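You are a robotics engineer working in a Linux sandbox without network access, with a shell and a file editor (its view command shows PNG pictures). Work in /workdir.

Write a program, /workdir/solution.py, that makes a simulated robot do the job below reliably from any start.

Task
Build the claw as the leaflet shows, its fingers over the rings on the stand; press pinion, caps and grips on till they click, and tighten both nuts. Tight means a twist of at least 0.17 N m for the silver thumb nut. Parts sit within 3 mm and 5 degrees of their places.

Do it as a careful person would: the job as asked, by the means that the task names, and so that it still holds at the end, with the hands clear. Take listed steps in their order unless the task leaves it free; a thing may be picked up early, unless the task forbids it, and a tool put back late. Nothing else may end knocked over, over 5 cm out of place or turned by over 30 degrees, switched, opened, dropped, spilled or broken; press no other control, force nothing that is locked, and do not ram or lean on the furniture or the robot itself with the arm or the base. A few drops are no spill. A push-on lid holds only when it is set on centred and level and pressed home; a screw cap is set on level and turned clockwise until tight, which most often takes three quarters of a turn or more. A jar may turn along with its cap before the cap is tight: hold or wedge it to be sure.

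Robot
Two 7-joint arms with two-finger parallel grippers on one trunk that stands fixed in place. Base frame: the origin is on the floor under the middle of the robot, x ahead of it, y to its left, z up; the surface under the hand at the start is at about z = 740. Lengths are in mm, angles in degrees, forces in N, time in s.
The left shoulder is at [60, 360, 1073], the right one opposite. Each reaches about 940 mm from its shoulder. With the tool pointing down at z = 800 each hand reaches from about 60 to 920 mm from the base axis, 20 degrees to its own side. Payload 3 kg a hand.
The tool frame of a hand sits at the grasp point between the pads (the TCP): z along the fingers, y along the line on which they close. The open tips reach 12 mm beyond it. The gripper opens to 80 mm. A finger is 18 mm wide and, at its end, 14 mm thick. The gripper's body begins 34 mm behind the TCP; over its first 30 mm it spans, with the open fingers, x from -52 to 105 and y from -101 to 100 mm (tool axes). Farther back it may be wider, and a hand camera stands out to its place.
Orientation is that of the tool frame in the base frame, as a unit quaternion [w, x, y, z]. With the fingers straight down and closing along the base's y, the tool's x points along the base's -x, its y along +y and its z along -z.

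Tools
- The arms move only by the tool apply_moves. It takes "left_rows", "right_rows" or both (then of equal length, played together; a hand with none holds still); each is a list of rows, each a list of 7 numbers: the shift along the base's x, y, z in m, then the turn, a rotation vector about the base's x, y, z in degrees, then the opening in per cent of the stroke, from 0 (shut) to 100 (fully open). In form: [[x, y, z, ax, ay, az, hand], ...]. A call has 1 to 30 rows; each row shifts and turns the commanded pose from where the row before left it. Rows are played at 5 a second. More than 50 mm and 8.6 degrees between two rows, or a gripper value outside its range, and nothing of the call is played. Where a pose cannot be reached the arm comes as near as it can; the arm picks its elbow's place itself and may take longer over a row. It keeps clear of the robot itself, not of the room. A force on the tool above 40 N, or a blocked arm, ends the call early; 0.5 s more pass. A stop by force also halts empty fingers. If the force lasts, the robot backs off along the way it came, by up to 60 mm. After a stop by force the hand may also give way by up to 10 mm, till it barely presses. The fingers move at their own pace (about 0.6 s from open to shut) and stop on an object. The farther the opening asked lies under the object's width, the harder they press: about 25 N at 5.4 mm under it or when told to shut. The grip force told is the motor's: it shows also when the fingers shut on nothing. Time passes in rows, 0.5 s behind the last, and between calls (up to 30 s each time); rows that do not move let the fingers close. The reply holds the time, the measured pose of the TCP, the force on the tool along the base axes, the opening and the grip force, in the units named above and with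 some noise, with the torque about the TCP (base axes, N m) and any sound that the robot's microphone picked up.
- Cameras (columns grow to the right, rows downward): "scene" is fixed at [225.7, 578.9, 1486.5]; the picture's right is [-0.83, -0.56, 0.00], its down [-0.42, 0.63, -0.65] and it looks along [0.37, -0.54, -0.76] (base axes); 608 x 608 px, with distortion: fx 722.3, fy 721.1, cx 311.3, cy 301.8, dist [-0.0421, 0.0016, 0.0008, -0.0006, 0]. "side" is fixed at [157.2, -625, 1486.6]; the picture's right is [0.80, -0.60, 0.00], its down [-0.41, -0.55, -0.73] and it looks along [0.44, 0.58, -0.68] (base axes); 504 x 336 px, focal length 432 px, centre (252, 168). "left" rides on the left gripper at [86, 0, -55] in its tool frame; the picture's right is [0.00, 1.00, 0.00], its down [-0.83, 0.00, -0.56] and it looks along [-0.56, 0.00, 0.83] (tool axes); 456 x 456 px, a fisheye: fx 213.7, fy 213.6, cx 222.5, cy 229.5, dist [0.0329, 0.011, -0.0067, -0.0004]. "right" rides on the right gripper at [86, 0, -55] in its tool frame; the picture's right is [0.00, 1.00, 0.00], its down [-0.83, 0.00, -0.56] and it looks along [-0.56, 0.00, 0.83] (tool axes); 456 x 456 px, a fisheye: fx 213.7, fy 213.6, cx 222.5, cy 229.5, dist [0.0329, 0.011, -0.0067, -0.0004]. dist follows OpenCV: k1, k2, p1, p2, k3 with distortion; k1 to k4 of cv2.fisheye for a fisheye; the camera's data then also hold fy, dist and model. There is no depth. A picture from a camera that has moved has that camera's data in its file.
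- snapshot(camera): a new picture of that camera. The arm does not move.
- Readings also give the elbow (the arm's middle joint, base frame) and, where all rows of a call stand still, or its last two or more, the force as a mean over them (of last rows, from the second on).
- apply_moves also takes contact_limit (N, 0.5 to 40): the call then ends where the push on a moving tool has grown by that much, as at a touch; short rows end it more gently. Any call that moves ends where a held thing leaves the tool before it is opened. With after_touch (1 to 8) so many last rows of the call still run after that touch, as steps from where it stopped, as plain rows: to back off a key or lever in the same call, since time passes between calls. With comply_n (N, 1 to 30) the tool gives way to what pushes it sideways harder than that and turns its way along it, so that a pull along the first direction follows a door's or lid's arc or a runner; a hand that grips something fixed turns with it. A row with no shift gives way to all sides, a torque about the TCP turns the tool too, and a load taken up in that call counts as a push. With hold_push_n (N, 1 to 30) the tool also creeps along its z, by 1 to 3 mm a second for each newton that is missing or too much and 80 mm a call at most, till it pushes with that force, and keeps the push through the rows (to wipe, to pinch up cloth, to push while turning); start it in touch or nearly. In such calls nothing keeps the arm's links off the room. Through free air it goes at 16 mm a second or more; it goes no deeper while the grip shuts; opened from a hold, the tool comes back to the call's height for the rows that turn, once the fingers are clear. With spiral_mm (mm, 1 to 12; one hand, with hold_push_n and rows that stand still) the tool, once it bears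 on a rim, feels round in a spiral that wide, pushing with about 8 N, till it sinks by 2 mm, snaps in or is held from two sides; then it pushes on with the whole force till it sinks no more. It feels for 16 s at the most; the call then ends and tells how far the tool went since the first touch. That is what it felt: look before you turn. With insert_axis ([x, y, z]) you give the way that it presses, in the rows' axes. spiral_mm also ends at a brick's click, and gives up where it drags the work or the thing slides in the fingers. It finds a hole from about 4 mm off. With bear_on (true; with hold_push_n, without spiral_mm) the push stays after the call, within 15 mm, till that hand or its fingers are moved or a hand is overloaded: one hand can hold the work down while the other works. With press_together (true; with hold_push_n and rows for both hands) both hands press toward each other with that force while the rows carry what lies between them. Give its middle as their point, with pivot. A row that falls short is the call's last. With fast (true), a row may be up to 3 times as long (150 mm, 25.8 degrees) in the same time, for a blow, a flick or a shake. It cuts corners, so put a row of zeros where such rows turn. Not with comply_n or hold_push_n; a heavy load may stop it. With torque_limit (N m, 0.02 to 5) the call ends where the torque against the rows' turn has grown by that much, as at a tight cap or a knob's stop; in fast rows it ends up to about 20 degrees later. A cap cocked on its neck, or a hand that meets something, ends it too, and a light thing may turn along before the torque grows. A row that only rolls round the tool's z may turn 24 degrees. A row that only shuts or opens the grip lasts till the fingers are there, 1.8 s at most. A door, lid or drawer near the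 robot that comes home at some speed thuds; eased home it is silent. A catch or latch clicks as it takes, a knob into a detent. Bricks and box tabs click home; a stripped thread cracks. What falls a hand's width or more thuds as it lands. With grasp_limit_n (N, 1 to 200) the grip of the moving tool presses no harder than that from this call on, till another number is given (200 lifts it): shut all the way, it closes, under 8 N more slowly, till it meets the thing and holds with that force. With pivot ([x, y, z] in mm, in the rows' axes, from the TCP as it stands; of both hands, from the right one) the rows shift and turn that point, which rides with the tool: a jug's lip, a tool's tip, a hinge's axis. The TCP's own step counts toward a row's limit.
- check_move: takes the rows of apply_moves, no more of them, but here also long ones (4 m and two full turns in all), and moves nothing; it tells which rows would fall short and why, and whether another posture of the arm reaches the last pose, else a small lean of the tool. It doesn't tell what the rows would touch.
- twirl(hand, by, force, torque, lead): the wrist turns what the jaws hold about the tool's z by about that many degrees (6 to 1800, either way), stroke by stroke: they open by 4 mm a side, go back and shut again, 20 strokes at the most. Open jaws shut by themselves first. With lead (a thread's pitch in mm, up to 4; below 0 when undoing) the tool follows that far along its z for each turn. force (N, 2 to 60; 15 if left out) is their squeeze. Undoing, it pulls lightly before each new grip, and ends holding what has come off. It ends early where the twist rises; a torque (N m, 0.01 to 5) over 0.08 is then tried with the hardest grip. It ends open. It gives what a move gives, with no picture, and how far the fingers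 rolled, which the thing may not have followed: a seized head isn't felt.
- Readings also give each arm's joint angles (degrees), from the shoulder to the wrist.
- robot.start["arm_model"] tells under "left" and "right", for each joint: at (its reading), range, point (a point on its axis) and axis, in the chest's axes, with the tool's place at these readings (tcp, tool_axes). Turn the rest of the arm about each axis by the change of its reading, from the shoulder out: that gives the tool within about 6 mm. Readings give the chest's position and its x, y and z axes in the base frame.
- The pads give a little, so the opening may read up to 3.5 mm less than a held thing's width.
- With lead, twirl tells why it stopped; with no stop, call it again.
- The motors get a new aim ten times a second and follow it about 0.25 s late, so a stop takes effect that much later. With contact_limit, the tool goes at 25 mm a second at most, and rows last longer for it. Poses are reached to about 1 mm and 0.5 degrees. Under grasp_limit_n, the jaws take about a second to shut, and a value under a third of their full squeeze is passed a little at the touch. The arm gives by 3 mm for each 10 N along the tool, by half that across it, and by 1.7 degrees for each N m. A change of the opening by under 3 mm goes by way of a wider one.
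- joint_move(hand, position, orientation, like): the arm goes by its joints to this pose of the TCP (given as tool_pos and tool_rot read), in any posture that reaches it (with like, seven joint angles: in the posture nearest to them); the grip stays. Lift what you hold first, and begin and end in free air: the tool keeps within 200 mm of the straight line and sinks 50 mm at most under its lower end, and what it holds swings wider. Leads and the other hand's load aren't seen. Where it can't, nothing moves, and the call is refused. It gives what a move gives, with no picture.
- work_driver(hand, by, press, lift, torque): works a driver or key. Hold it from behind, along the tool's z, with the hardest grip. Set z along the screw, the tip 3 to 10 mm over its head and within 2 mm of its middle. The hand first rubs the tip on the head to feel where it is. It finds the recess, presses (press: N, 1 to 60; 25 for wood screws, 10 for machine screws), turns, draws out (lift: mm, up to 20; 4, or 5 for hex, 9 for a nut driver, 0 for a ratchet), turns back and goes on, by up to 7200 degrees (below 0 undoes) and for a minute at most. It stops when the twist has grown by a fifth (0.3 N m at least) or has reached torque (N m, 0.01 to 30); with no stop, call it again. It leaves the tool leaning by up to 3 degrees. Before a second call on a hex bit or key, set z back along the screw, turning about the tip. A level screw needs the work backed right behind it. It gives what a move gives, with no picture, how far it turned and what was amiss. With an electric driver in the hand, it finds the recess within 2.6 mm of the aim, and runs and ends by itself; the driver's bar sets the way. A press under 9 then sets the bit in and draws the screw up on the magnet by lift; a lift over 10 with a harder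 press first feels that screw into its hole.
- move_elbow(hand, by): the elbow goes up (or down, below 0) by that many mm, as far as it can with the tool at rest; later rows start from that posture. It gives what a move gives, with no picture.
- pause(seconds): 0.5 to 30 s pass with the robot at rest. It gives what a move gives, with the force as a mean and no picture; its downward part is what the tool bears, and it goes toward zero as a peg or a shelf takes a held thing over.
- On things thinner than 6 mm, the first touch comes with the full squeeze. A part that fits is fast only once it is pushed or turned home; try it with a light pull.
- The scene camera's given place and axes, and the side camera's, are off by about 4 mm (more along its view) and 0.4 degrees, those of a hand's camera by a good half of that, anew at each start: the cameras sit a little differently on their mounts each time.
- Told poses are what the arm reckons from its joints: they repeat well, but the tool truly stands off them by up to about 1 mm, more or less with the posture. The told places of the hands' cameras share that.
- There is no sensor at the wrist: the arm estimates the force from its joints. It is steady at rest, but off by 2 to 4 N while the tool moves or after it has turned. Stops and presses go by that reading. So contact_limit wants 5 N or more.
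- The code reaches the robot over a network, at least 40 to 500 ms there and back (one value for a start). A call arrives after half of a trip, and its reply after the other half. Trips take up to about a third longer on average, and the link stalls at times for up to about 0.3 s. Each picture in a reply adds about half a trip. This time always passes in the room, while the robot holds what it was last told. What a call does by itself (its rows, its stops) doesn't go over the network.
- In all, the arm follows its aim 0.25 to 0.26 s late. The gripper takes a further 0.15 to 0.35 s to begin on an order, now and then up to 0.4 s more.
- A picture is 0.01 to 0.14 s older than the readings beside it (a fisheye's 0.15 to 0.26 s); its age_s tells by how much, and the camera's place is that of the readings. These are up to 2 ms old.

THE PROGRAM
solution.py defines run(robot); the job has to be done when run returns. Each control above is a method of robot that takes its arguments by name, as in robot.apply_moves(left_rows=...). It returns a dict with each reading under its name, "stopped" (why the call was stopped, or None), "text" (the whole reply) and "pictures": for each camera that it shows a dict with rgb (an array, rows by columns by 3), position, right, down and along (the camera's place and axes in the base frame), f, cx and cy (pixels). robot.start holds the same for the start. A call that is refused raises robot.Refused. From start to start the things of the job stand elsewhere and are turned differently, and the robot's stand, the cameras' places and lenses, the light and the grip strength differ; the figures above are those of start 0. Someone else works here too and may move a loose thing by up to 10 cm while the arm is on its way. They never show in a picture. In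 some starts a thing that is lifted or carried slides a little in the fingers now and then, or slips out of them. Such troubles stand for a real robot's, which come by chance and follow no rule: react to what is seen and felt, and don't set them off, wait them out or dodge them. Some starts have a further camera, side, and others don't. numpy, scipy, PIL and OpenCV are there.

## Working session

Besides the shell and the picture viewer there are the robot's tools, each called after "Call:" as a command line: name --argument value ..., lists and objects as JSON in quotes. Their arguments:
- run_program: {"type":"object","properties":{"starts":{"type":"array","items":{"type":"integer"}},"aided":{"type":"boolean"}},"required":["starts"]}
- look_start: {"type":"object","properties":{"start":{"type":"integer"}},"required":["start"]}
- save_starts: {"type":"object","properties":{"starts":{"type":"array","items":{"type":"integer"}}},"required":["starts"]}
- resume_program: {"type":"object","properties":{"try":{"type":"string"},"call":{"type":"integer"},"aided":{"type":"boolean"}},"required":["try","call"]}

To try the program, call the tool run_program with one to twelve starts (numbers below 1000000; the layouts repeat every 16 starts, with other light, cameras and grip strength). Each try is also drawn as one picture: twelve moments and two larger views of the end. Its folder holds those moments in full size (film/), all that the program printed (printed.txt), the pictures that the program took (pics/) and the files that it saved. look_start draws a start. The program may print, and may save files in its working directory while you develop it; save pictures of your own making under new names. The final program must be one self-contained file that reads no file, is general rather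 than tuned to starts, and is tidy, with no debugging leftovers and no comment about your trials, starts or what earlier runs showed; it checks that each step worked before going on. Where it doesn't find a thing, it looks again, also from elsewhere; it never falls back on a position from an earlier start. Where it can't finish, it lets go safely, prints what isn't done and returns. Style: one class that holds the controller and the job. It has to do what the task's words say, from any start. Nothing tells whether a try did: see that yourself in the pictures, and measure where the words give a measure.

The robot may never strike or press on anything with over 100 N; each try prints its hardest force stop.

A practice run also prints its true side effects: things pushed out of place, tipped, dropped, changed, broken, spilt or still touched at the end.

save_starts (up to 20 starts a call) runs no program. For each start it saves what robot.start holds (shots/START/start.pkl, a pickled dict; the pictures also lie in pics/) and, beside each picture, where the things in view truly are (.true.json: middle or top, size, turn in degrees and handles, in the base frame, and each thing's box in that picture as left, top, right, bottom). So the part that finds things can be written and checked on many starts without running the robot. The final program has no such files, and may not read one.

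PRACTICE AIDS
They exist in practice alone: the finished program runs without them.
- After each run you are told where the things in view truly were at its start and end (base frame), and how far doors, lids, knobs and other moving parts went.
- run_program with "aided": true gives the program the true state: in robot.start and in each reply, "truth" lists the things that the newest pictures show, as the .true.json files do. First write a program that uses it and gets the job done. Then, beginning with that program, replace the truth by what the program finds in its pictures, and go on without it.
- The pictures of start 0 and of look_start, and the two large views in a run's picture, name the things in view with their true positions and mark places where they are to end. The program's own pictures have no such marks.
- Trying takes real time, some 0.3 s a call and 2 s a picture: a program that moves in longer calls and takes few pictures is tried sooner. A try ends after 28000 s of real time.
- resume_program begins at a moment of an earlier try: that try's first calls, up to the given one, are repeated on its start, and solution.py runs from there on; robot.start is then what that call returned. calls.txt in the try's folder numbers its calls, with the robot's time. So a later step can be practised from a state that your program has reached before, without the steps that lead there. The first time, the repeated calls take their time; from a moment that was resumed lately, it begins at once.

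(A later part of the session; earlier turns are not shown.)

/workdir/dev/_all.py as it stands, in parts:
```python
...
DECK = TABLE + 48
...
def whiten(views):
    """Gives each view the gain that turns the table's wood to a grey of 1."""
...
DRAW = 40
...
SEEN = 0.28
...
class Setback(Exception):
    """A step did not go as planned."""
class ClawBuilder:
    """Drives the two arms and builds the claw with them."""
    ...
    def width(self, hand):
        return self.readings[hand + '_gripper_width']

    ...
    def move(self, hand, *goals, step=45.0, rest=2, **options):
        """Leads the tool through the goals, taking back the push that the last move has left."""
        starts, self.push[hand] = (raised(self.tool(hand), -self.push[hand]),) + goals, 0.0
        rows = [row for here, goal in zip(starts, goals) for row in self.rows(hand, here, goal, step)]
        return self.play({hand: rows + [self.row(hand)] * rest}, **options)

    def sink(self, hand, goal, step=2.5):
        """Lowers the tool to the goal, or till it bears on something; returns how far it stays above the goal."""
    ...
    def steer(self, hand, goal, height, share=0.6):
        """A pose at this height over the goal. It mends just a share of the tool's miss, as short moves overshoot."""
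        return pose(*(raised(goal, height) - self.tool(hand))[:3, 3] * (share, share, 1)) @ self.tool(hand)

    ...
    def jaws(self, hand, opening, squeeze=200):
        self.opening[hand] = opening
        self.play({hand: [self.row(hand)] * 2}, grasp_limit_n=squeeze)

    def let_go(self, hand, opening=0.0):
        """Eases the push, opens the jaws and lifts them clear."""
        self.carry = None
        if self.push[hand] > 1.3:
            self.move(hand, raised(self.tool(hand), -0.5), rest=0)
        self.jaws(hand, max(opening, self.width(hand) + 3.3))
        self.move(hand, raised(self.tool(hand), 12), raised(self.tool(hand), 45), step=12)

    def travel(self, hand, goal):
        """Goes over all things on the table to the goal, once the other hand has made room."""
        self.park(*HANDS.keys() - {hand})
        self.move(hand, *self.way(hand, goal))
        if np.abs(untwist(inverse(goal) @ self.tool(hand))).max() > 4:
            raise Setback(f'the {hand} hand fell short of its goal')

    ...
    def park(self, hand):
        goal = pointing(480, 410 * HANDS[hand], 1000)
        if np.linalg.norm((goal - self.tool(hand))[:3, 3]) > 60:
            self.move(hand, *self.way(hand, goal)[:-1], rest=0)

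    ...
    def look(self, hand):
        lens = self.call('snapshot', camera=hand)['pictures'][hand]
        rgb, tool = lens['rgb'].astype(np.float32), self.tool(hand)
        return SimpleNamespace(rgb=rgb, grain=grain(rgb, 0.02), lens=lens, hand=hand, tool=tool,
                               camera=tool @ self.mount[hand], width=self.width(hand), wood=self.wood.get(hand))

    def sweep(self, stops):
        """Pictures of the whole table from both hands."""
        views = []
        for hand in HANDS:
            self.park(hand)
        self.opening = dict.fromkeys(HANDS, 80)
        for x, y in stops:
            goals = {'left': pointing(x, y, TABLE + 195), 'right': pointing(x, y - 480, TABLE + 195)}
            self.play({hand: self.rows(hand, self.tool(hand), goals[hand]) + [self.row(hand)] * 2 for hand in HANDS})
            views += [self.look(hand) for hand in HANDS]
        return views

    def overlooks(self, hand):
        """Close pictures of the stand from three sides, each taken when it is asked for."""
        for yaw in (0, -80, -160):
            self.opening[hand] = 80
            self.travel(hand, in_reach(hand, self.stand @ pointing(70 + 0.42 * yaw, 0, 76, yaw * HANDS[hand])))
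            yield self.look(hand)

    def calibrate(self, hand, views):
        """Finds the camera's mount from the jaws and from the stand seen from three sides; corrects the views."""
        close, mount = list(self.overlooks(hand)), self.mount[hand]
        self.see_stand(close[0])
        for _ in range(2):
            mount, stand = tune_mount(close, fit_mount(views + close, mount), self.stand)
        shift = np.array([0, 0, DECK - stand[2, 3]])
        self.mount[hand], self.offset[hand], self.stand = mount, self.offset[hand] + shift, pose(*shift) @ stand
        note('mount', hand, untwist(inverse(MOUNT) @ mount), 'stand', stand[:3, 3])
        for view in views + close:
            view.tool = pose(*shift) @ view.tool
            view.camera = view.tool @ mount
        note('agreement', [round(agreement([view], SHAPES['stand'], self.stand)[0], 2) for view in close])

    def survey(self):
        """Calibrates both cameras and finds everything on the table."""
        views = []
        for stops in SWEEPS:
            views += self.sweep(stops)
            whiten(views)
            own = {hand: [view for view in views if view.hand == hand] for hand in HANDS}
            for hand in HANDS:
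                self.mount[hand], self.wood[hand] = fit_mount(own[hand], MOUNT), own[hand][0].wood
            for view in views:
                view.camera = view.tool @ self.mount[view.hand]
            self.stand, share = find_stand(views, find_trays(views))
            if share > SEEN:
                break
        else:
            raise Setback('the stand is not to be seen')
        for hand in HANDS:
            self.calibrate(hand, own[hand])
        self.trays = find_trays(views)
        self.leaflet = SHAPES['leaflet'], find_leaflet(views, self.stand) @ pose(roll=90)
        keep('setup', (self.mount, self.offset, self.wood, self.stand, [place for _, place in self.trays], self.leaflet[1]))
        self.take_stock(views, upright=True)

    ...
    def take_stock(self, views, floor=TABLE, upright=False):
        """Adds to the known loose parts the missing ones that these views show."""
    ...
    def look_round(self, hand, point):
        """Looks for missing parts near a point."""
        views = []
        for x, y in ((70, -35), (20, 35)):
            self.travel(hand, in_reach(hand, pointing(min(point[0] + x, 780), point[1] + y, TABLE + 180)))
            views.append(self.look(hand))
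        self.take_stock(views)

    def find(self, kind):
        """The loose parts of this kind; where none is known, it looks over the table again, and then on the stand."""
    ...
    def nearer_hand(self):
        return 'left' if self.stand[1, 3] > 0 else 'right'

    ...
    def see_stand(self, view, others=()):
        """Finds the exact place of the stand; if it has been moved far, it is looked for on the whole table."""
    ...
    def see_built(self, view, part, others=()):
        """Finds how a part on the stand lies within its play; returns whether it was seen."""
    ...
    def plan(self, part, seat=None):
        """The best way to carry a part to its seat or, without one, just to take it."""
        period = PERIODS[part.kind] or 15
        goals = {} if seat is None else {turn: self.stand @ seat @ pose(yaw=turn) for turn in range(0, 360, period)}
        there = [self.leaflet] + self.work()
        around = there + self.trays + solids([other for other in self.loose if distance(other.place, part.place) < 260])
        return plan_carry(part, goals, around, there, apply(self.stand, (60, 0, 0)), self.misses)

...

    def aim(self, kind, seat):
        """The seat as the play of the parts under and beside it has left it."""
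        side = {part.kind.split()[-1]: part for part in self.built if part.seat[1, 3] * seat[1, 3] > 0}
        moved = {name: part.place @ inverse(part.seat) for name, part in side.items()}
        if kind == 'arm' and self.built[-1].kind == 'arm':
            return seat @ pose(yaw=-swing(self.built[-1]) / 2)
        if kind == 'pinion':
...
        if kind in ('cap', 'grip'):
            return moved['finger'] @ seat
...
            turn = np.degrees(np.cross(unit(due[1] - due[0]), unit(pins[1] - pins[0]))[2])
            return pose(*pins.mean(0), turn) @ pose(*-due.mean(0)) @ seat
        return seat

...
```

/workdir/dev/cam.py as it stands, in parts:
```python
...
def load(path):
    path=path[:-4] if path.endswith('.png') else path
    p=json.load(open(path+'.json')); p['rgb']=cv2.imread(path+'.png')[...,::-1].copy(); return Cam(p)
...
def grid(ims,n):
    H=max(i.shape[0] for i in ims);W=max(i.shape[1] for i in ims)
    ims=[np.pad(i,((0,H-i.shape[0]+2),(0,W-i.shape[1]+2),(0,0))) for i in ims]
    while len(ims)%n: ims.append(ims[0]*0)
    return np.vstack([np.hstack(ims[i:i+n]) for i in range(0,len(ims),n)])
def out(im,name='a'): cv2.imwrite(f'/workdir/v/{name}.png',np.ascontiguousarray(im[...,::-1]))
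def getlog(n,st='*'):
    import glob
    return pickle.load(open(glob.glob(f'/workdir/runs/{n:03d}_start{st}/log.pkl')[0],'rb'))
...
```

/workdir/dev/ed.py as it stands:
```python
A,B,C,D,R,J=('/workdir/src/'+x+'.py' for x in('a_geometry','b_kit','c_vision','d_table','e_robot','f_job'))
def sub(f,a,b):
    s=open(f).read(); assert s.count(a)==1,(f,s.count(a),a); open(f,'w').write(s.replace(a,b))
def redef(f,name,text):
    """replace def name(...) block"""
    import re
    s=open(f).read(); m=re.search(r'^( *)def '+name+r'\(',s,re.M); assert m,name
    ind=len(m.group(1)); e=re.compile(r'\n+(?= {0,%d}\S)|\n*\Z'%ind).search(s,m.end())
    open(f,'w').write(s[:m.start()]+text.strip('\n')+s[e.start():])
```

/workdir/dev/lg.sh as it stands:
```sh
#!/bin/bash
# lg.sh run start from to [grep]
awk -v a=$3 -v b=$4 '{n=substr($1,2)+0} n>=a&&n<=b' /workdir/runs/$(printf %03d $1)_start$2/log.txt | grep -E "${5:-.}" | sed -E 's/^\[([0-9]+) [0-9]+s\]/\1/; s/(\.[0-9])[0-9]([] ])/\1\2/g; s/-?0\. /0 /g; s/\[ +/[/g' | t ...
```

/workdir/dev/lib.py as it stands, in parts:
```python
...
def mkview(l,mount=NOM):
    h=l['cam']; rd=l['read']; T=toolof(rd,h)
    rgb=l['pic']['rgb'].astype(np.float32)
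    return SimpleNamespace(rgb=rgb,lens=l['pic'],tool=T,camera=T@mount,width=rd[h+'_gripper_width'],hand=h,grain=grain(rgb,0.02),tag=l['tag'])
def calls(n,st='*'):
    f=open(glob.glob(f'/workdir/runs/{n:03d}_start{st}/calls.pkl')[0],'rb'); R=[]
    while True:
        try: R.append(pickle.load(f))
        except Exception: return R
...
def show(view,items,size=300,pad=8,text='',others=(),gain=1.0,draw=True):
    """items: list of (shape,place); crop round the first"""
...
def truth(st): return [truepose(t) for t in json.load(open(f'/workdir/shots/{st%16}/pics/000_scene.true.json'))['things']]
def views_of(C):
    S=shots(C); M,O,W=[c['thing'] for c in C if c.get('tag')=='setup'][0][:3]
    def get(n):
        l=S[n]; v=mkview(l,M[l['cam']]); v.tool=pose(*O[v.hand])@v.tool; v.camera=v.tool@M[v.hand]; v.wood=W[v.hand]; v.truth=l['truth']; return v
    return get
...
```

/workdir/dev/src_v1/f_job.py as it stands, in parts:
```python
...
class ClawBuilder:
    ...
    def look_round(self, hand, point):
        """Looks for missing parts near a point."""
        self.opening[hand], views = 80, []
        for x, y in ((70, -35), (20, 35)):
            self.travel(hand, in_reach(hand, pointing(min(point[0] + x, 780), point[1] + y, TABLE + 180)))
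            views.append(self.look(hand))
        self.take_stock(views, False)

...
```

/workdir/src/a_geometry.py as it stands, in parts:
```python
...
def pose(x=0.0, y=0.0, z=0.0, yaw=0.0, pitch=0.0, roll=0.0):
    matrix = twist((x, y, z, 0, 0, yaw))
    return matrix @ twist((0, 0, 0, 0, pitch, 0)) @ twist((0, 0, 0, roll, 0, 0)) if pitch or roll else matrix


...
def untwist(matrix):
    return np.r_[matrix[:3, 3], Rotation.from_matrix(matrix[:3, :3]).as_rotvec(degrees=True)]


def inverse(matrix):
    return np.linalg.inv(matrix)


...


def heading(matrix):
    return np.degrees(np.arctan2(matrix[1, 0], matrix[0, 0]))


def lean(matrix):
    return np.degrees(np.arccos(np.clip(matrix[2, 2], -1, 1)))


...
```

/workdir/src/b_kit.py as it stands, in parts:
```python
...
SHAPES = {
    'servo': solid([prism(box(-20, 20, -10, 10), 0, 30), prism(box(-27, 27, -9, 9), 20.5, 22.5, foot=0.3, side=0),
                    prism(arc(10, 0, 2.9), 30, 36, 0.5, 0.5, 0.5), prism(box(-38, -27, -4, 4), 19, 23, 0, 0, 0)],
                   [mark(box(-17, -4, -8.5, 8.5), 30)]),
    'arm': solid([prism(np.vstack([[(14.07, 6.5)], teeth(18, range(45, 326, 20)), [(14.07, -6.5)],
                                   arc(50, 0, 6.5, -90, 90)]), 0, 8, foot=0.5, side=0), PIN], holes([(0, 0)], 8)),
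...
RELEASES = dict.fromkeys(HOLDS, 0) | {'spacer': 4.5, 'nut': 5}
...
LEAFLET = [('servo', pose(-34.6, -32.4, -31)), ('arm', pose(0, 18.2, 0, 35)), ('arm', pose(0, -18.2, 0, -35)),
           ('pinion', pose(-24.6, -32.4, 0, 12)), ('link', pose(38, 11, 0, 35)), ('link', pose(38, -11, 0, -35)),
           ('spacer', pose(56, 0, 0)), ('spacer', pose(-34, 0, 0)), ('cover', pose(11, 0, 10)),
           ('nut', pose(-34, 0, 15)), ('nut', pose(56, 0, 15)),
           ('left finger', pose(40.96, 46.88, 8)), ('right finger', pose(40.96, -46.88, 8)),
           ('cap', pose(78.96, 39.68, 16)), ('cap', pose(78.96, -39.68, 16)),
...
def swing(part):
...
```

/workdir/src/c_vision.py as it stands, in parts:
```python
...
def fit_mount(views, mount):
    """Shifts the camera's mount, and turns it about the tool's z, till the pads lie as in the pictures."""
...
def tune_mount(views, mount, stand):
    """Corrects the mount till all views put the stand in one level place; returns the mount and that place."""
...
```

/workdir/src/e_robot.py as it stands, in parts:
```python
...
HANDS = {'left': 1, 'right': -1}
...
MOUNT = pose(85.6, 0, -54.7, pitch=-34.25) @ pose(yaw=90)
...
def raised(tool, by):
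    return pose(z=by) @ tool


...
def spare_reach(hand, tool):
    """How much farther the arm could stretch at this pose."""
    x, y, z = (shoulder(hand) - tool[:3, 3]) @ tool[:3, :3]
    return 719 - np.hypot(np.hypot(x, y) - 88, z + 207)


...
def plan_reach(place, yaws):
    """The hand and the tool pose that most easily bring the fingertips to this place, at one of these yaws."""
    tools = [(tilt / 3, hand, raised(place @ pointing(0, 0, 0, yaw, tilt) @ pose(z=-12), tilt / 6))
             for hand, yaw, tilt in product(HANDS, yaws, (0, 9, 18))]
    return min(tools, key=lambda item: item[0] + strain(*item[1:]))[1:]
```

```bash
            return pose(*apply(moved['servo'], seat[:3, 3]), heading(seat) - 1.8 * swing(side['arm']))
        if kind in ('cap', 'grip'):
            return moved['finger'] @ seat
        if kind in FINGERS:
            due = np.array([apply(side[name].seat, (50, 0, 0)) for name in BARS])
            pins = np.array([apply(side[name].place, (50, 0, 0)) for name in BARS])
            turn = np.degrees(np.cross(unit(due[1] - due[0]), unit(pins[1] - pins[0]))[2])
            return pose(*pins.mean(0), turn) @ pose(*-due.mean(0)) @ seat
        return seat

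    def sight(self, seat):
        """Looks at the carried part and its seat; returns the place that it is due in and its place in the tool."""
        carry = self.carry
        view, kind = self.look(carry.hand), carry.part.kind
        held = self.see_held(view)
        others = [(SHAPES[kind], view.tool @ held)]
        self.see_stand(view, others)
        for part in self.built:
            if part.kind in SUPPORTS.get(kind, ()) and (kind == 'arm' or part.seat[1, 3] * seat[1, 3] > 0):
                self.see_built(view, part, others)
        place = self.stand @ self.aim(kind, seat) @ pose(yaw=carry.turn)
        if clearance(carry.hand, place @ inverse(held), [self.leaflet] + self.work(), carry.width, 1) < -2:
            raise Setback(f'the {kind} has slid too far in the jaws')
        return place, held

    def insert(self, seat):
        """Lowers the carried part onto its seat; where it bears on something instead, it is tried a little aside."""
        hand, kind = self.carry.hand, self.carry.part.kind
        entry, self.clicked = ENTRIES[kind] - RELEASES[kind], False
        self.travel(hand, raised(self.stand @ seat @ pose(yaw=self.carry.turn) @ inverse(self.carry.held), entry + 20))
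        for forth, across, yaw in FEELS:
            place, held = self.sight(seat)
            ahead, aside = unit((place @ inverse(held))[:3, :2].T * (1, 1, 0))
            home = pose(*forth * ahead + across * aside) @ place @ pose(yaw=yaw * TURNS.get(kind, 0)) @ inverse(held)
            self.move(hand, raised(home, entry + 7), step=5)
            self.move(hand, self.steer(hand, home, entry + 1.5), step=3, rest=1)
            note('  over2', untwist(inverse(place) @ self.tool(hand) @ held))
            above = self.sink(hand, self.steer(hand, home, max(entry - 4, 0)), 2)
            note('  entry', untwist(inverse(place) @ self.tool(hand) @ held), 'above', above)
            if above < 1.5:
                for depth in (2, 3.5, 5, 7) if kind in PRESSED else (2 if kind == 'nut' else 1,):
                    if not self.clicked:
                        above = self.sink(hand, self.steer(hand, home, -depth, 0)) - depth
                        note('  down ', untwist(inverse(place) @ self.tool(hand) @ held), self.clicked)
                if self.clicked or above < 2.5:
                    return
            self.move(hand, self.steer(hand, home, entry + 2, 0), raised(home, entry + 20), step=6)
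        raise Setback(f'the {kind} does not go onto its place')

    def add(self, kind, seat):
        """Takes a part of this kind and puts it on its seat. One that lies badly is laid down elsewhere first."""
        if kind in FINGERS:
            self.line_up()
        part = min(self.find(kind), key=lambda part: distance(self.stand @ seat, part.place))
        release = raised(seat, RELEASES[kind])
        plan = self.plan(part, release)
        while plan.cost > (1e3 if part.moves else 28):
            note('relocate', plan.cost)
            plan = self.plan(part)
            x, y, _ = (inverse(self.stand) @ part.place)[:3, 3]
            if plan.cost > 35 and not self.drawn and x > 100 and abs(y) < 160:
                self.draw_near()
                plan = self.plan(part)
            self.pick(plan)
            self.put_down()
            plan = self.plan(part, release)
        self.pick(plan)
        self.insert(release)
        part.seat, part.place, part.hand = seat, self.aim(kind, release if kind == 'nut' else seat), plan.hand
        part.checked, part.fast = self.clicked, self.clicked or kind not in PRESSED + ('nut',)
        self.built.append(part)
        self.carry = None
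        if kind == 'nut':
            self.wind_back(plan.hand, self.tool(plan.hand))
            self.roll(plan.hand, -STROKE, (0, 0, -1))
            self.push[plan.hand] += 0.5
        self.let_go(plan.hand, plan.release)

    def check(self, part):
        """Makes sure that the part last put on is there; if it is not, it counts as missing again."""
        for view in chain([self.look(part.hand)], self.overlooks(part.hand)):
            self.see_stand(view)
            part.checked = self.see_built(view, part)
            if part.checked:
                return
        self.built.pop()
        raise Setback(f'the {part.kind} is not in its place')

    def press(self, part):
        """Pushes on a part with the shut jaws till it clicks."""
        hand, tool = plan_reach(raised(self.stand @ part.place, SHAPES[part.kind].prisms[-1].high), range(0, 360, 30))
        self.opening[hand], self.clicked = 0, False
        self.travel(hand, raised(tool, 15))
        for depth in (2, 5, 8):
            if not self.clicked:
                self.sink(hand, raised(tool, -depth))
        part.fast = part.checked = self.clicked
        part.hand = hand
        self.let_go(hand)
        if not part.fast:
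            raise Setback(f'the {part.kind} does not click')

    def wind_back(self, hand, axis):
        """Rolls the tool to where a stroke begins, and brings it to the axis on the way."""
        tool = self.tool(hand)
        self.roll(hand, mid_yaw(hand, tool) + STROKE / 2 - coordinates(hand, tool)[5], (axis - tool)[:3, 3])

    def tighten(self, nut):
        """Runs a nut down with a light grip, then turns it with a hard one till the wrist twice feels that it is tight."""
        hand, heights = nut.hand, np.arange(nut.place[2, 3] - nut.seat[2, 3], -0.3, -PITCH * STROKE / 360)
        axis = self.stand @ nut.seat @ pointing(0, 0, 17.5)
        axis = pointing(*axis[:3, 3], mid_yaw(hand, axis) + STROKE / 2)
        self.opening[hand] = 30
        self.travel(hand, raised(axis, 25))
        if self.sink(hand, raised(axis, heights.max(initial=0)), 5) > 2.5:
            raise Setback('the jaws met something beside the nut')
        nut.checked = False
        for height in heights:
            self.jaws(hand, 0, squeeze=12)
            if abs(self.width(hand) - 24) > 3:
                raise Setback('the jaws did not shut on the nut')
            self.roll(hand, -STROKE, (0, 0, -PITCH))
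            note('  stroke', height, (inverse(self.stand) @ self.tool(hand))[:3, 3], self.width(hand))
            self.jaws(hand, 30)
            self.wind_back(hand, raised(axis, max(height - 0.5, 0)))
        felt = []
        while len(felt) < 6 and felt[-2:] != [True, True]:
            self.jaws(hand, 0)
            note('  yaw', coordinates(hand, self.tool(hand))[5], self.readings[hand + '_gripper_force'])
            felt.append(self.roll(hand, -40, step=1.5, torque_limit=TIGHT))
            note('  twist', felt, coordinates(hand, self.tool(hand))[5], (inverse(self.stand) @ self.tool(hand))[:3, 3])
            self.jaws(hand, 30)
        self.move(hand, raised(self.tool(hand), 45), step=12)
        self.check(nut)
        nut.fast = all(felt[-2:]) and nut.place[2, 3] < nut.seat[2, 3] + 1.2
        if not nut.fast:
            raise Setback('the nut is not tight')

    def straighten(self, part):
        """Shuts the jaws where the pin of an arm or a link is due, which brings it there."""
        pin = part.seat @ (pose(yaw=35 * np.sign(part.seat[1, 3])) if part.kind in FINGERS else pose(50))
        hand, tool = plan_reach(self.stand @ raised(pin, 18 - pin[2, 3]), [0])
        opening = self.opening[hand] = min(22 + 1.8 * abs(swing(part)), 56)
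        self.travel(hand, raised(tool, 30))
        before = self.stand
        self.see_stand(self.look(hand))
        tool = self.stand @ inverse(before) @ tool
        self.move(hand, raised(tool, 14), step=6)
        if self.sink(hand, self.steer(hand, tool, 0), 4) > 2:
            raise Setback(f'the jaws met something beside the {part.kind}')
        self.jaws(hand, 0, squeeze=6)
        note('straighten', part.kind, swing(part), hand, untwist(inverse(tool) @ self.tool(hand)), self.width(hand))
        self.let_go(hand, min(opening, self.width(hand) + 8))

    def line_up(self):
        """Sets arms, links and fingers that have swung back in their places; returns how far the worst is still off."""
        for attempt in range(5):
            fingers = [part for part in self.built if part.kind in FINGERS]
            parts = fingers + [part for part in self.built if part.kind in BARS
                               and not any(part.seat[1, 3] * finger.seat[1, 3] > 0 for finger in fingers)]
            unseen = parts
            for view in self.overlooks(self.nearer_hand()):
                self.see_stand(view)
                unseen = [part for part in unseen if not self.see_built(view, part)]
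                if not unseen:
                    break
            else:
                raise Setback(f'the {unseen[0].kind} on the stand is not to be seen')
            errors = [abs(swing(part)) for part in parts]
            note('line up', [(part.kind, round(swing(part), 1)) for part in parts])
            if max(errors, default=0) < 1.2 or attempt == 4:
                return max(errors, default=0)
            self.straighten(parts[np.argmax(errors)])

    # ------------------------------------------------------------ the course of the job

    def recover(self):
        """Frees the hands after a setback, and looks for a part that one of them has lost."""
        if self.carry:
            hand, kind = self.carry.hand, self.carry.part.kind
            self.jaws(hand, 0)
            if self.width(hand) > 2.5:
                self.put_down()
            else:
                self.carry = None
                self.look_round(hand, self.tool(hand)[:3, 3])
            if kind in SUPPORTS:
                self.line_up()
        for hand in HANDS:
            if not self.opening[hand]:
                self.let_go(hand, self.width(hand) + 6)
            elif self.tool(hand)[2, 3] < DECK + 45:
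                self.move(hand, raised(self.tool(hand), 45), step=12)

    def advance(self):
        """Does the next thing that the job needs."""
        last = self.built[-1] if self.built else None
        if not self.leaflet:
            self.survey()
        elif not self.drawn and spare_reach(self.nearer_hand(), self.stand @ pointing(STUDS[1], 0, 30)) < 15:
            self.draw_near()
        elif last and not last.checked:
            self.check(last)
        elif last and not last.fast:
            (self.tighten if last.kind == 'nut' else self.press)(last)
        elif len(self.built) < len(LEAFLET):
            note('=====', len(self.built), LEAFLET[len(self.built)][0])
            self.add(*LEAFLET[len(self.built)])
        elif self.line_up() < 2.5:
            self.done = True
        else:
            raise Setback('the fingers do not stay over the rings')

    def build(self):
        """Works through the leaflet, trying each step again after a setback, and ends with both hands clear."""
        setbacks, upset = Counter(), None
        while not self.done and setbacks[len(self.built)] < 10:
            try:
                if upset:
                    self.recover()
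                    upset = None
                self.advance()
            except Setback as setback:
                note('SETBACK', setback)
                setbacks[len(self.built)] += 1
                upset = setback
        if not self.done:
            undone = [part.kind for part in self.built if not part.fast] + [kind for kind, _ in LEAFLET[len(self.built):]]
            print(f'Stopped because {upset}. Not done: {", ".join(undone + ["fingers over the rings"])}.')
            with suppress(Setback):
                self.recover()
        for hand in HANDS:
            with suppress(Setback):
                self.park(hand)
        if self.done:
            print('The claw is built.')


def run(robot):
    ClawBuilder(robot).build()
EOF
python - <<'EOF'
from ed import *
sub(A,"from functools import cache\nfrom itertools import product","from contextlib import suppress\nfrom functools import cache\nfrom itertools import chain, product")
sub(A,"def heading(",'''def distance(matrix, other):
    return np.linalg.norm((matrix - other)[:3, 3])


def heading(''')
sub(B,"FINGERS = 'left finger', 'right finger'\n","")
sub(B,"# How far a part that is in place may shift","BARS, FINGERS = ('arm', 'link'), ('left finger', 'right finger')\n# How far a part that is in place may shift")
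sub(B,"dict.fromkeys(('arm', 'link'), ","dict.fromkeys(BARS, ")
redef(B,'swung','''
def leeway(part, reach):
    """Places that a part on the stand may have taken: as the claw swings by up to this angle, or along its thread."""
    angles = np.arange(-reach, reach + 0.1, 5 / 7)
    if part.kind in FINGERS:
        line = 35 * np.sign(part.seat[1, 3])
        return [pose(*polar(50, line + swing(part) + angle) - polar(50, line)) @ part.seat for angle in angles]
    if part.kind in BARS + ('pinion',):
        return [part.seat @ pose(yaw=swing(part) + angle) for angle in angles]
    return [pose(z=z) @ part.seat for z in (np.arange(0, 5.1, 0.5) if part.kind == 'nut' else [0])]
''')
sub(B,'"""The angle by which an arm, a link or a finger has swung off its place."""','"""The angle by which a part has turned off its seat; of a finger, that of the arm and link that carry it."""')
sub(R,"    middle = bearing(hand, tool) - 45 * HANDS[hand]\n","    middle = mid_yaw(hand, tool)\n")
sub(R,"coordinates(hand, tool)[5] - bearing(hand, tool) + 45 * HANDS[hand])","coordinates(hand, tool)[5] - mid_yaw(hand, tool))")
sub(R,"def spare_reach(",'''def mid_yaw(hand, tool):
    """The yaw at which the wrist is in the middle of its roll."""
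    return bearing(hand, tool) - 45 * HANDS[hand]


def spare_reach(''')
sub(R,"    swing = np.r_[unit","    tip = np.r_[unit"); sub(R,"0, 0, 0, -swing]","0, 0, 0, -tip]"); sub(R,"swing[:2], middle","tip[:2], middle")
sub(R,"if fitting and spot.cost is None:","if fitting and (spot.cost is None or not upright):")
redef(D,'find_furniture','''
def find_trays(views):
    """The two trays, as (shape, place)."""
    tints, trays = from_above(views, TABLE + 7).tints, []
    for kind in ('blue tray', 'dark tray'):
        place = best_rectangle(likeness(tints, kind), 246, 218, range(-90, 90, 3))
        close = nearest(views, place[:3, 3], 4)
        place = search(close, SHAPES[kind], [place @ pose(yaw=yaw) for yaw in (-1, 0, 1)], lattice(3, 1))[0][1]
        trays.append((SHAPES[kind], refine(close, SHAPES[kind], place, (3, 3, 0, 0, 0, 2))[0]))
    return trays


def find_stand(views, trays):
    """The place of the stand, and the share of its outline that was seen."""
    dark = likeness(from_above(views, DECK).tints, 'stand')
    for _, place in trays:
        paint(dark, apply(place, level(box(-140, 140, -125, 125), 0)), 0)
    middle = best_rectangle(dark, 150, 116, range(-45, 46, 3))
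    close = nearest(views, middle[:3, 3], 3)
    places = [middle @ pose(yaw=yaw) @ pose(-13, 0, DECK - TABLE) for yaw in np.arange(-7.5, 8, 0.75)]
    place = search(close, SHAPES['stand'], places, lattice(16, 1))[0][1]
    return refine(close, SHAPES['stand'], place, (3, 3, 0, 0, 0, 2))
''')
sub(C,"def pad_edges(",'''def fit_held(view, kind, held):
    """The place in the tool of a part that was gripped so, and the share of its outline that lies on an edge."""
    shape, place, jaw_plane = SHAPES[kind], view.tool @ held, view.tool[:3, ::2].T
    if kind == 'pinion':
        place = search([view], shape, [place @ pose(yaw=yaw) for yaw in range(-8, 9)], lattice(0, 1))[0][1]
    if PERIODS[kind] < 180:
        seen, share = refine([view], shape, place, (0.2, 0.2, 1, 0.3, 0.3, kind == 'pinion'), frame=view.tool)
        return inverse(view.tool) @ seen, share
    seen, share = refine([view], shape, place, (0.6, 0.3, 0.3, 0.3, 0.3, 1), frame=view.tool)
    tipped = [view.tool @ pose(z=8, pitch=pitch) @ pose(z=-8) @ held for pitch in range(-8, 9)]
    start = search([view], shape, tipped, lattice(3.5, 0.5, *jaw_plane))[0][1]
    slid, better = refine([view], shape, start, (2, 0.3, 2, 0.3, 3, 1), prior=place, frame=view.tool)
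    if better > share + 0.04:
        seen, share = slid, better
    return inverse(view.tool) @ seen, share


def pad_edges(''')
EOF
cat > q.py <<'EOF'
from lib import *
import collections
Rr=collections.defaultdict(list)
for st in starts_of(10):
    C=calls(10,st); V=views_of(C); sn=None; o=[]; first=True
    for c in C:
        if c['name']=='snapshot': sn=c['n']
        if c.get('tag')=='shutview': first=True
        if c.get('tag')=='held' and first:
            first=False
            k,place,seen,sh=c['thing']; v=V(sn); h=inverse(v.tool)@place
            s,share=fit_held(v,k,h); d=untwist(pose(z=-8)@s@inverse(h)@pose(z=8))
            if np.abs(d[:5]).max()>0.9 or share<.3: o.append(f"{k[:6]}#{sn} x{d[0]:.1f} z{d[2]:.1f} p{d[4]:.1f} {sh:.2f}>{share:.2f}")
            else: Rr[k].append(np.r_[d,share])
    print(st,' | '.join(o))
for k,a in Rr.items(): a=np.array(a); print(k,len(a),a.mean(0),a.std(0))
EOF
python q.py
```

```text
0 
2 
3 
4 
5 
6 
8 arm#78 x0.1 z0.9 p-4.4 0.18>0.73 | link#174 x0.1 z1.0 p-4.2 0.48>0.70 | cap#386 x-0.2 z-1.6 p-0.1 0.53>0.47 | grip#502 x-0.3 z-1.5 p-0.1 0.66>0.63
9 arm#64 x0.4 z0.8 p-3.7 0.19>0.73 | arm#98 x0.4 z0.4 p-3.0 0.18>0.71 | link#177 x0.0 z0.6 p-1.8 0.61>0.65 | right #402 x0.3 z2.3 p1.7 0.72>0.77 | grip#540 x-0.3 z-1.0 p-0.2 0.65>0.60 | grip#576 x-0.2 z-1.1 p-0.1 0.62>0.62
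11 link#134 x0.1 z0.8 p-2.1 0.60>0.66 | cap#412 x-0.1 z-1.7 p-0.1 0.53>0.52
12 grip#449 x-0.2 z-1.6 p0.0 0.56>0.54 | grip#464 x-0.2 z-1.1 p-0.0 0.68>0.67 | grip#501 x-0.3 z-1.0 p-0.0 0.67>0.59 | grip#593 x-0.4 z-1.3 p-0.0 0.66>0.53 | grip#607 x-0.4 z-2.0 p-0.0 0.67>0.51
13 servo#45 x1.0 z-0.7 p0.6 0.58>0.58 | link#152 x0.3 z1.0 p-3.1 0.57>0.71
14 servo#44 x0.9 z-0.5 p0.3 0.55>0.55
servo 10 [ 0.32  0.09 -0.35 -0.04  0.38 -0.04  0.55] [0.32 0.07 0.11 0.13 0.18 0.51 0.04]
arm 24 [-0.11  0.17 -0.13  0.    0.16  0.06  0.64] [0.4  0.1  0.24 0.22 0.22 0.23 0.08]
pinion 12 [-0.2   0.03 -0.22 -0.03 -0.01 -0.4   0.54] [0.06 0.08 0.18 0.05 0.05 0.66 0.06]
link 20 [-0.12  0.16  0.1  -0.04  0.13  0.01  0.68] [0.22 0.11 0.12 0.11 0.14 0.26 0.05]
spacer 23 [ 0.02  0.09 -0.13 -0.04 -0.   -0.    0.68] [0.04 0.08 0.26 0.03 0.05 0.   0.09]
cover 11 [-0.24  0.11  0.22  0.04 -0.07 -0.01  0.68] [0.19 0.07 0.17 0.12 0.2  0.17 0.06]
nut 23 [ 0.1   0.12  0.02 -0.01 -0.16 -0.    0.55] [0.05 0.1  0.3  0.05 0.11 0.   0.06]
left finger 10 [ 0.18  0.28 -0.41 -0.07  0.23 -0.24  0.68] [0.15 0.15 0.24 0.11 0.18 0.24 0.1 ]
right finger 12 [-0.06 -0.04  0.04  0.07  0.17  0.36  0.75] [0.22 0.12 0.18 0.12 0.14 0.19 0.06]
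cap 31 [-0.05  0.07 -0.42 -0.02 -0.03  0.    0.56] [0.05 0.07 0.22 0.02 0.03 0.   0.06]
grip 10 [-0.26  0.07 -0.25 -0.05 -0.1   0.    0.61] [0.11 0.09 0.29 0.04 0.06 0.   0.07]
```

```bash
cd /workdir/dev && python - <<'EOF'
from ed import *
sub(C,"(0.2, 0.2, 1, 0.3, 0.3, kind == 'pinion'), frame=view.tool)","(0.2, 0.2, 0.5, 0.3, 0.3, kind == 'pinion'))")
redef(J,'calibrate','''
    def calibrate(self, hand, views):
        """Finds the camera's mount from the jaws and from the stand seen from three sides; corrects the views."""
        close, mount = list(self.overlooks(hand)), self.mount[hand]
        for _ in range(2):
            mount, stand = tune_mount(close, fit_mount(views + close, mount), self.stand)
        if hand == 'left':
            self.stand = raised(stand, DECK - stand[2, 3])
        shift = (self.stand - stand)[:3, 3]
        self.mount[hand], self.offset[hand] = mount, self.offset[hand] + shift
        note('mount', hand, untwist(inverse(MOUNT) @ mount), 'offset', shift)
        for view in views:
            view.tool = pose(*shift) @ view.tool
            view.camera = view.tool @ mount
''')
sub(J,"""            self.park(hand)
        self.opening = dict.fromkeys(HANDS, 80)
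""","""            self.park(hand)
            if not self.carry:
                self.opening[hand] = 80
""")
sub(J,"""        views = []
        for x, y in ((70, -35)""","""        self.opening[hand], views = 80, []
        for x, y in ((70, -35)""")
sub(J,"""                self.carry = None
                self.look_round(""","""                self.let_go(hand)
                self.look_round(""")
sub(J,"elif not self.drawn and spare_reach(","elif not (last or self.drawn) and spare_reach(")
sub(J,"""        for view in chain([self.look(part.hand)], self.overlooks(part.hand)):
""","""        close = distance(self.tool(part.hand), self.stand @ part.seat) < 120
        for view in chain([self.look(part.hand)] if close else [], self.overlooks(part.hand)):
""")
sub(J,"""            if share > SEEN:
                self.stand = place
                keep""","""            if share > 1.3 * SEEN:
                self.stand = place
                keep""")
redef(J,'straighten','''
    def straighten(self, part, due):
        """Swings an arm, a link or a finger to this angle, by shutting the jaws on its pin where that is due."""
        pivot = part.seat if part.kind in BARS else part.seat @ pose(yaw=35 * side_of(part.seat)) @ pose(-50)
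        pin = raised(pivot @ pose(yaw=due) @ pose(50), 18 - pivot[2, 3])
        hand, tool = plan_reach(self.stand @ pin, [0])
        end, beyond = inverse(self.stand) @ tool, swing(part) - np.clip(swing(part), due - 5, due + 5)
        start = pivot @ pose(yaw=beyond) @ inverse(pivot) @ end
        self.opening[hand] = 30
        self.travel(hand, raised(self.stand @ start, 30))
        self.see_stand(self.look(hand))
        self.move(hand, raised(self.stand @ start, 14), step=6)
        if self.sink(hand, self.steer(hand, self.stand @ start, 0), 4) > 2:
            raise Setback(f'the jaws met something beside the {part.kind}')
        self.jaws(hand, 0, squeeze=6)
        if beyond:
            self.move(hand, self.stand @ end, step=2)
        note('straighten', part.kind, swing(part), due, hand, untwist(inverse(self.stand @ end) @ self.tool(hand)), self.width(hand))
        self.let_go(hand, self.width(hand) + 8)
''')
redef(J,'line_up','''
    def line_up(self):
        """Swings arms and fingers back to their places and links along their arms; returns the worst angle left."""
        sides = [self.side(pose(y=y)) for y in (1, -1)]
        leading = [side.get('finger', side['arm']) for side in sides if 'arm' in side]
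        linked = [side for side in sides if 'link' in side and 'finger' not in side]
        for mends_left in range(5, -1, -1):
            unseen = leading + [side['link'] for side in linked]
            for view in self.overlooks(self.nearer_hand()):
                self.see_stand(view)
                unseen = [part for part in unseen if not self.see_built(view, part)]
                if not unseen:
                    break
            else:
                raise Setback(f'the {unseen[0].kind} on the stand is not to be seen')
            dues = [(part, 0) for part in leading] + [(side['link'], swing(side['arm'])) for side in linked]
            note('line up', [(part.kind, round(swing(part), 1)) for part, _ in dues])
            off = [(part, due) for part, due in dues if abs(swing(part) - due) > (2 if part.kind == 'arm' else 1.2)]
            if not off or not mends_left:
                return max((abs(swing(part) - due) for part, due in dues), default=0)
            self.straighten(*off[0])
''')
sub(J,'''    def aim(self, kind, seat):
        """The seat as the play of the parts under and beside it has left it."""
        side = {part.kind.split()[-1]: part for part in self.built if part.seat[1, 3] * seat[1, 3] > 0}
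''','''    def side(self, seat):
        """The parts on the same half of the claw as this seat, by their kind's last word."""
        return {part.kind.split()[-1]: part for part in self.built if side_of(part.seat) == side_of(seat)}

    def aim(self, kind, seat):
        """The seat as the play of the parts under and beside it has left it."""
        side = self.side(seat)
''')
sub(J,"(kind == 'arm' or part.seat[1, 3] * seat[1, 3] > 0)","(kind == 'arm' or side_of(part.seat) == side_of(seat))")
s=open(B).read().replace("35 * np.sign(part.seat[1, 3])","35 * side_of(part.seat)").replace("def leeway(",'''def side_of(seat):
    return np.sign(seat[1, 3])


def leeway(''');open(B,'w').write(s)
EOF
cat > t2.py <<'EOF'
from lib import *
M6=pickle.load(open('mm6.pkl','rb')); FF=pickle.load(open('ff.pkl','rb')); PP={}
def note(*a): pass
for st in range(12):
    V=[mkview(l,pose(.3,0,-1.5)@M6[st,l['cam']]) for l in getlog(6,st)]; whiten(V)
    F,Lf=FF[st]; t=time.time()
    b=ClawBuilder.__new__(ClawBuilder); b.stand=F['stand'][0]; b.trays=[(SHAPES[k],F[k][0]) for k in F if k!='stand']; b.leaflet=SHAPES['leaflet'],Lf@pose(roll=90); b.loose=[]; b.built=[]; b.doubts=[]
    if st==0: print(untwist(inverse(b.stand)@find_stand(V,find_trays(V))[0]))
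    b.take_stock(V,upright=True); P=PP[st]=b.loose
    err=[(k,round(e,1)) for k,T in truth(st) if k!='stand' for e in [min([np.linalg.norm((T-p.place)[:3,3]) for p in P if p.kind==k]+[999])] if e>2.5]
    print(st,round(time.time()-t,1),len(P),'low',[(p.kind,round(float(p.score),2)) for p in P if p.score<.33],'err',err,'lean',[(p.kind,round(lean(p.place))) for p in P if lean(p.place)>1],flush=True)
pickle.dump(PP,open('pp.pkl','wb'))
EOF
cat > t3.py <<'EOF'
from lib import *
FF=pickle.load(open('ff.pkl','rb')); PP=pickle.load(open('pp.pkl','rb'))
for st in [int(a) for a in sys.argv[1:]]:
    b=ClawBuilder.__new__(ClawBuilder); F,Lf=FF[st]
    b.stand=F['stand'][0]; b.trays=[(SHAPES[k],F[k][0]) for k in F if k!='stand']; b.leaflet=SHAPES['leaflet'],Lf@pose(roll=90); b.loose=list(PP[st]); b.built=[]; b.misses=[]
    if st==10: b.stand=b.stand@pose(-40)
    t=time.time(); o=[]
    for kind,seat in LEAFLET:
        part=min(b.find(kind),key=lambda p:np.linalg.norm((b.stand@seat-p.place)[:3,3])); t1=time.time()
        p=b.plan(part,raised(seat,RELEASES[kind]))
        def d(p): return f"{p.cost:.0f}"+(f"{p.hand[0]} t{180-lean(p.grasp):.0f} o{p.opening-p.width:.0f}/{p.release-p.width:.0f}" if p.cost<np.inf else '')
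        s=f"{kind[:6]} {d(p)}".replace(' t0','').replace(' o10/10','')
        if p.cost>28:
            p=b.plan(part); s+=' REL '+d(p); x,y,_=(inverse(b.stand)@part.place)[:3,3]
            if p.cost>35 and x>100 and abs(y)<160: b.stand=b.stand@pose(-40); s+=' DRAW '+d(b.plan(part))
        elif p.cost<16: s=''
        if time.time()-t1>5: s+=f' ({time.time()-t1:.0f}s)'
        o.append(s); b.loose=[x for x in b.loose if x is not part]; part.seat=part.place=seat; b.built.append(part)
    print(st,f'{time.time()-t:.0f}s',' | '.join(x for x in o if x),flush=True)
EOF
python t2.py && (python t3.py 0 1 2 3 4 5 > /tmp/a & python t3.py 6 7 8 9 10 11 >/tmp/b; wait; cat /tmp/a /tmp/b); cat ../runs/010_*/log.txt | grep "  stand" | awk '{print $NF}' | sort -n | head -24 | tr '\n' ' '
```

```text
[ 0. -0. -0. -0.  0.  0.]
stock  740.0
  found pinion [ 751. -188.  744.] 0.27 0.25 lean 0.0
0 23.2 19 low [('pinion', 0.25)] err [] lean []
stock  740.0
1 18.8 19 low [] err [] lean []
stock  740.0
  found pinion [ 600. -108.  744.] 0.28 0.26 lean 0.0
2 17.9 19 low [('pinion', 0.26)] err [] lean []
stock  740.0
3 17.3 19 low [] err [] lean []
stock  740.0
  found pinion [ 679. -417.  740.] 0.25 0.23 lean 0.0
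4 18.2 19 low [('pinion', 0.23)] err [] lean []
stock  740.0
  found nut [ 585. -298.  741.] 0.64 0.63 lean 13.63
5 18.4 19 low [('pinion', 0.33)] err [('nut', np.float64(4.6))] lean [('nut', 14)]
stock  740.0
  found pinion [509.  66. 740.] 0.29 0.28 lean 0.0
6 14.3 19 low [('pinion', 0.28)] err [] lean []
stock  740.0
  found nut [ 810. -223.  741.] 0.4 0.38 lean 14.92
7 15.4 19 low [('pinion', 0.3)] err [] lean [('nut', 15)]
stock  740.0
  found pinion [ 718. -107.  744.] 0.31 0.27 lean 0.0
8 14.3 19 low [('pinion', 0.27)] err [] lean []
stock  740.0
  found pinion [ 652. -367.  740.] 0.3 0.29 lean 0.0
9 16.2 19 low [('pinion', 0.29)] err [('spacer', np.float64(2.5))] lean []
stock  740.0
  found grip [788. 187. 744.] 0.3 0.3 lean 0.0
  found pinion [887. 166. 744.] 0.23 0.2 lean 0.0
10 19.4 19 low [('grip', 0.3), ('pinion', 0.2)] err [('servo', np.float64(2.7))] lean []
stock  740.0
  found pinion [ 518. -131.  740.] 0.29 0.28 lean 0.0
11 17.9 19 low [('pinion', 0.28)] err [] lean []
0 22s link 20l t15 |  (10s)
1 16s left f inf REL 14l t0 o10/10
2 22s servo inf REL 43r t25 o6/10 | cap 19l t25 o6/10 (8s)
3 16s cap inf REL 30r t5 o10/10 (7s)
4 24s link inf REL 19l t0 o10/10 (6s) | cap inf REL 64r t50 o6/10
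5 23s nut inf REL 13r t1 o10/10 | left f inf REL 6l t0 o10/10 | right  inf REL 23l t0 o10/10
6 43s spacer inf REL inf DRAW inf (30s) | left f inf REL 6l t0 o10/10
7 18s nut inf REL 19r t29 o10/10 |  (5s)
8 47s right  inf REL 5l t0 o10/10 | cap 26r t20 o6/10 | grip 24r t35 (16s) |  (11s)
9 17s spacer inf REL inf DRAW 16r t25 o10/10 | right  50l t35 o4/10 REL 8l t5 o10/10
10 48s servo inf REL 25r t30 o10/10 | pinion 23l t25 | link inf REL 1l t0 o10/10 (6s) | nut inf REL 0r t0 o10/10 | left f 18l |  (7s) | grip 19r t30 (18s)
11 29s spacer inf REL inf DRAW 22r t20 o4/10 (9s) | cap 24r t20 o6/10 (6s)
0.08 0.1 0.1 0.1 0.11 0.11 0.11 0.18 0.19 0.19 0.19 0.2 0.24 0.26 0.28 0.33 0.34 0.36 0.36 0.36 0.37 0.37 0.38 0.38 
```

```bash
cd /workdir/dev && for s in 0 2 3 4 5 6 8 9 11 12 13 14; do awk -v s=$s '/=====/{k=$4" "$5} /  stand/&&$NF<0.41{print s,k,$0}' ../runs/010_start$s/log.txt; done | sed -E 's/\[([0-9]+) [0-9]+s\]/#\1/; s/ z -?[0-9.]+//' | tr -s ' ' | head -40; ./lg.sh 10 6 150 999 | tail -12; cat > q.py <<'EOF'
from lib import *
FF=pickle.load(open('ff.pkl','rb')); PP=pickle.load(open('pp.pkl','rb'))
F,Lf=FF[6]; S=F['stand'][0]; print(S[:3,3],heading(S),(inverse(S)@Lf)[:3,3],heading(Lf))
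for p in PP[6]:
    if p.kind=='spacer': print((inverse(S)@p.place)[:3,3],p.share)
print([(inverse(S)@T)[:3,3] for k,T in truth(6) if k=='spacer'])
for k in F: print(k,(inverse(S)@F[k][0])[:3,3],heading(F[k][0]))
EOF
python q.py
```

```text
2 9 nut #265 stand [ 5.01 -5.6 -0.38] 0.11
3 14 cap #324 stand [1.14 1.18 0.51] 0.4
3 14 cap #347 stand [ 2.95 -0.46 -0.26] 0.33
5 9 nut #239 stand [5.7 4.32 0.73] 0.18
5 16 cap #539 stand [-0.19 3.84 0.14] 0.38
8 16 cap #463 stand [-0.77 -2.83 0.75] 0.28
8 16 cap #463 stand [ 0.02 0.42 -0.19] 0.4
9 16 cap #514 stand [ 0.28 0.44 -0.15] 0.36
12 14 cap #371 stand [-0.17 4.64 -0.12] 0.37
12 14 cap #387 stand [-0.38 -0.64 0.09] 0.38
12 16 cap #423 stand [-0.43 5.61 -0.12] 0.36
12 16 cap #439 stand [ 0.25 -1.03 0.05] 0.36
12 18 grip #515 stand [-0.67 -0.46 -0.1 ] 0.37
12 18 grip #554 stand [ 0.02 -0.29 0.07] 0.39
13 9 nut #248 stand [ 4.31 7.27 -0.53] 0.11
13 9 nut #248 stand [ 3.55 14.47 -0.77] 0.24
13 10 nut #258 stand [ 3.51 3.53 -0.07] 0.08
13 10 nut #258 stand [ 3.51 16.99 -1.92] 0.26
13 10 nut #273 stand [ 3.4 5.51 -0.07] 0.1
13 10 nut #273 stand [ 3.53 13.62 -0.91] 0.19
13 10 nut #287 stand [ 2.87 5.6 -0.05] 0.1
13 10 nut #287 stand [ 4.28 13.84 -1.24] 0.19
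13 10 nut #301 stand [3.18 5.71 0.05] 0.11
13 10 nut #301 stand [ 4.33 13.65 -1.13] 0.19
13 10 nut #315 stand [3.66 5.45 0. ] 0.1
13 10 nut #315 stand [ 3.49 11.54 -0.09] 0.2
14 0 servo #44 stand [3.32 0.01 0.08] 0.34
264 pick nut right cost 4.8 at [583. -88. 744.] grasp [0 0 17.2] tool [0 0 67.] open 10 10
266 loose [0.2 -0.6 0 0 0 -0.3] 0.38
268 loose [0.2 -0.0 0 0 0 -0.0] 0.2
272 stock 1 1 ['nut 583,-87 0.6 L0']
272 SETBACK the nut is not where it was seen
272 ===== 9 nut
272 pick nut right cost 4.8 at [583. -87. 744.] grasp [0 0 17.2] tool [0 0 76.] open 10 10
274 loose [0.4 -0.7 0 0 0 -0.6] 0.34
276 loose [-0.1 -0.2 0 0 0 0.6] 0.15
280 stock 1 1 ['nut 583,-88 0.6 L0']
280 SETBACK the nut is not where it was seen
281 cpu 95.14
[656.86  33.41 788.  ] 2.2900816340295167 [193.95  12.71 -48.  ] 2.5
[ -99.71 -346.6   -48.  ] 0.5628391229224655
[137.27  98.87 -48.  ] 0.385100052600214
[array([136.18,  98.23, -48.  ]), array([ -99.75, -345.7 ,  -48.  ])]
blue tray [  12.8  -216.24  -48.  ] -0.05179896684621672
dark tray [ 30.44 228.74 -48.  ] 0.2292671418767498
stand [0. 0. 0.] 2.2900816340295167
```

```bash
cd /workdir/dev && ./lg.sh 10 6 1 999 'pick spacer|drawn|put down|met' ; for s in 9 11 3 4; do ./lg.sh 10 $s 1 999 'drawn|put down|met|cost [2-9][0-9]\.'; done; cat > q.py <<'EOF'
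from lib import *
C=calls(10,6); V=views_of(C); I=[]; sn=None
setup=[c['thing'] for c in C if c.get('tag')=='setup'][0]
for c in C:
    if c['name']=='snapshot': sn=c['n']
    if c.get('tag')=='loose' and c['thing'][0]=='spacer' and c['thing'][1][0,3]>750:
        P=c['thing'][1]; I.append(show(V(sn),[(SHAPES['spacer'],P),(SHAPES['dark tray'],setup[4][1])],400,70,str(sn),gain=1.5)); last=sn
sv=min(c['n'] for c in C if c.get('tag')=='shutview' and c['n']>last)
I.append(show(V(sv),[(SHAPES['spacer'],P),(SHAPES['dark tray'],setup[4][1])],400,70,str(sv),gain=1.5))
out(grid(I[-3:],3))
EOF
python q.py
```

```text
161 drawn [-40.3 -0.1 0.1] 4.2 [5.2 0.2 -1. ]
164 pick spacer left cost 26.3 at [788. 136. 740.] grasp [0 0 19.8] tool [7. -4. 12.] open 10 10
174 put down [419. 40 741.] lean 5.9 above 0.27
176 pick spacer left cost 2.2 at [419. 40 740.] grasp [0 0 16.7] tool [0 0 -90.] open 10 10
194 pick spacer right cost 1.4 at [570 -315. 740.] grasp [0 0 16.7] tool [0 0 48.] open 10 10
66 put down [408. 58. 740.] lean 0.0 above 1.8
100 put down [408. 72. 740.] lean 0.0 above 2.2
196 put down [470 -20 740.] lean 0.0 above 0.5
203 drawn [-39.8 0.1 0.6 ] 4.1 [4.7 -1.9 -0.7]
216 put down [425. -40 740.] lean 0.0 above 0.5
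358 put down [364. 86. 740.] lean 0.0 above 0.4
389 put down [362. 66. 740.] lean 0.0 above 0.1
404 put down [344. 34. 740.] lean 0.0 above 2.3
165 drawn [-39.9 0.9 -0.2] 3.7 [4. 2.5 1.8]
168 pick spacer right cost 21.1 at [839. -99. 740.] grasp [0 0 21.3] tool [-8. -18. 156.] open 6 10
179 put down [450 -10 740.] lean 0.0 above -0.1
414 put down [445. -20 740.] lean 0.0 above -0.1
219 SETBACK the fingers met something beside the nut
321 drawn [-39.1 -4.2 0.2 ] 23.0 [5.2 -0.4 0.2]
334 put down [415. -15. 740.] lean 0.0 above 0.4
153 put down [417. 48. 740.] lean 0.0 above 1.0
387 pick cap right cost 48.3 at [890 -293. 740.] grasp [0 0 22.] tool [27. -15. 51.] open 10 10
```

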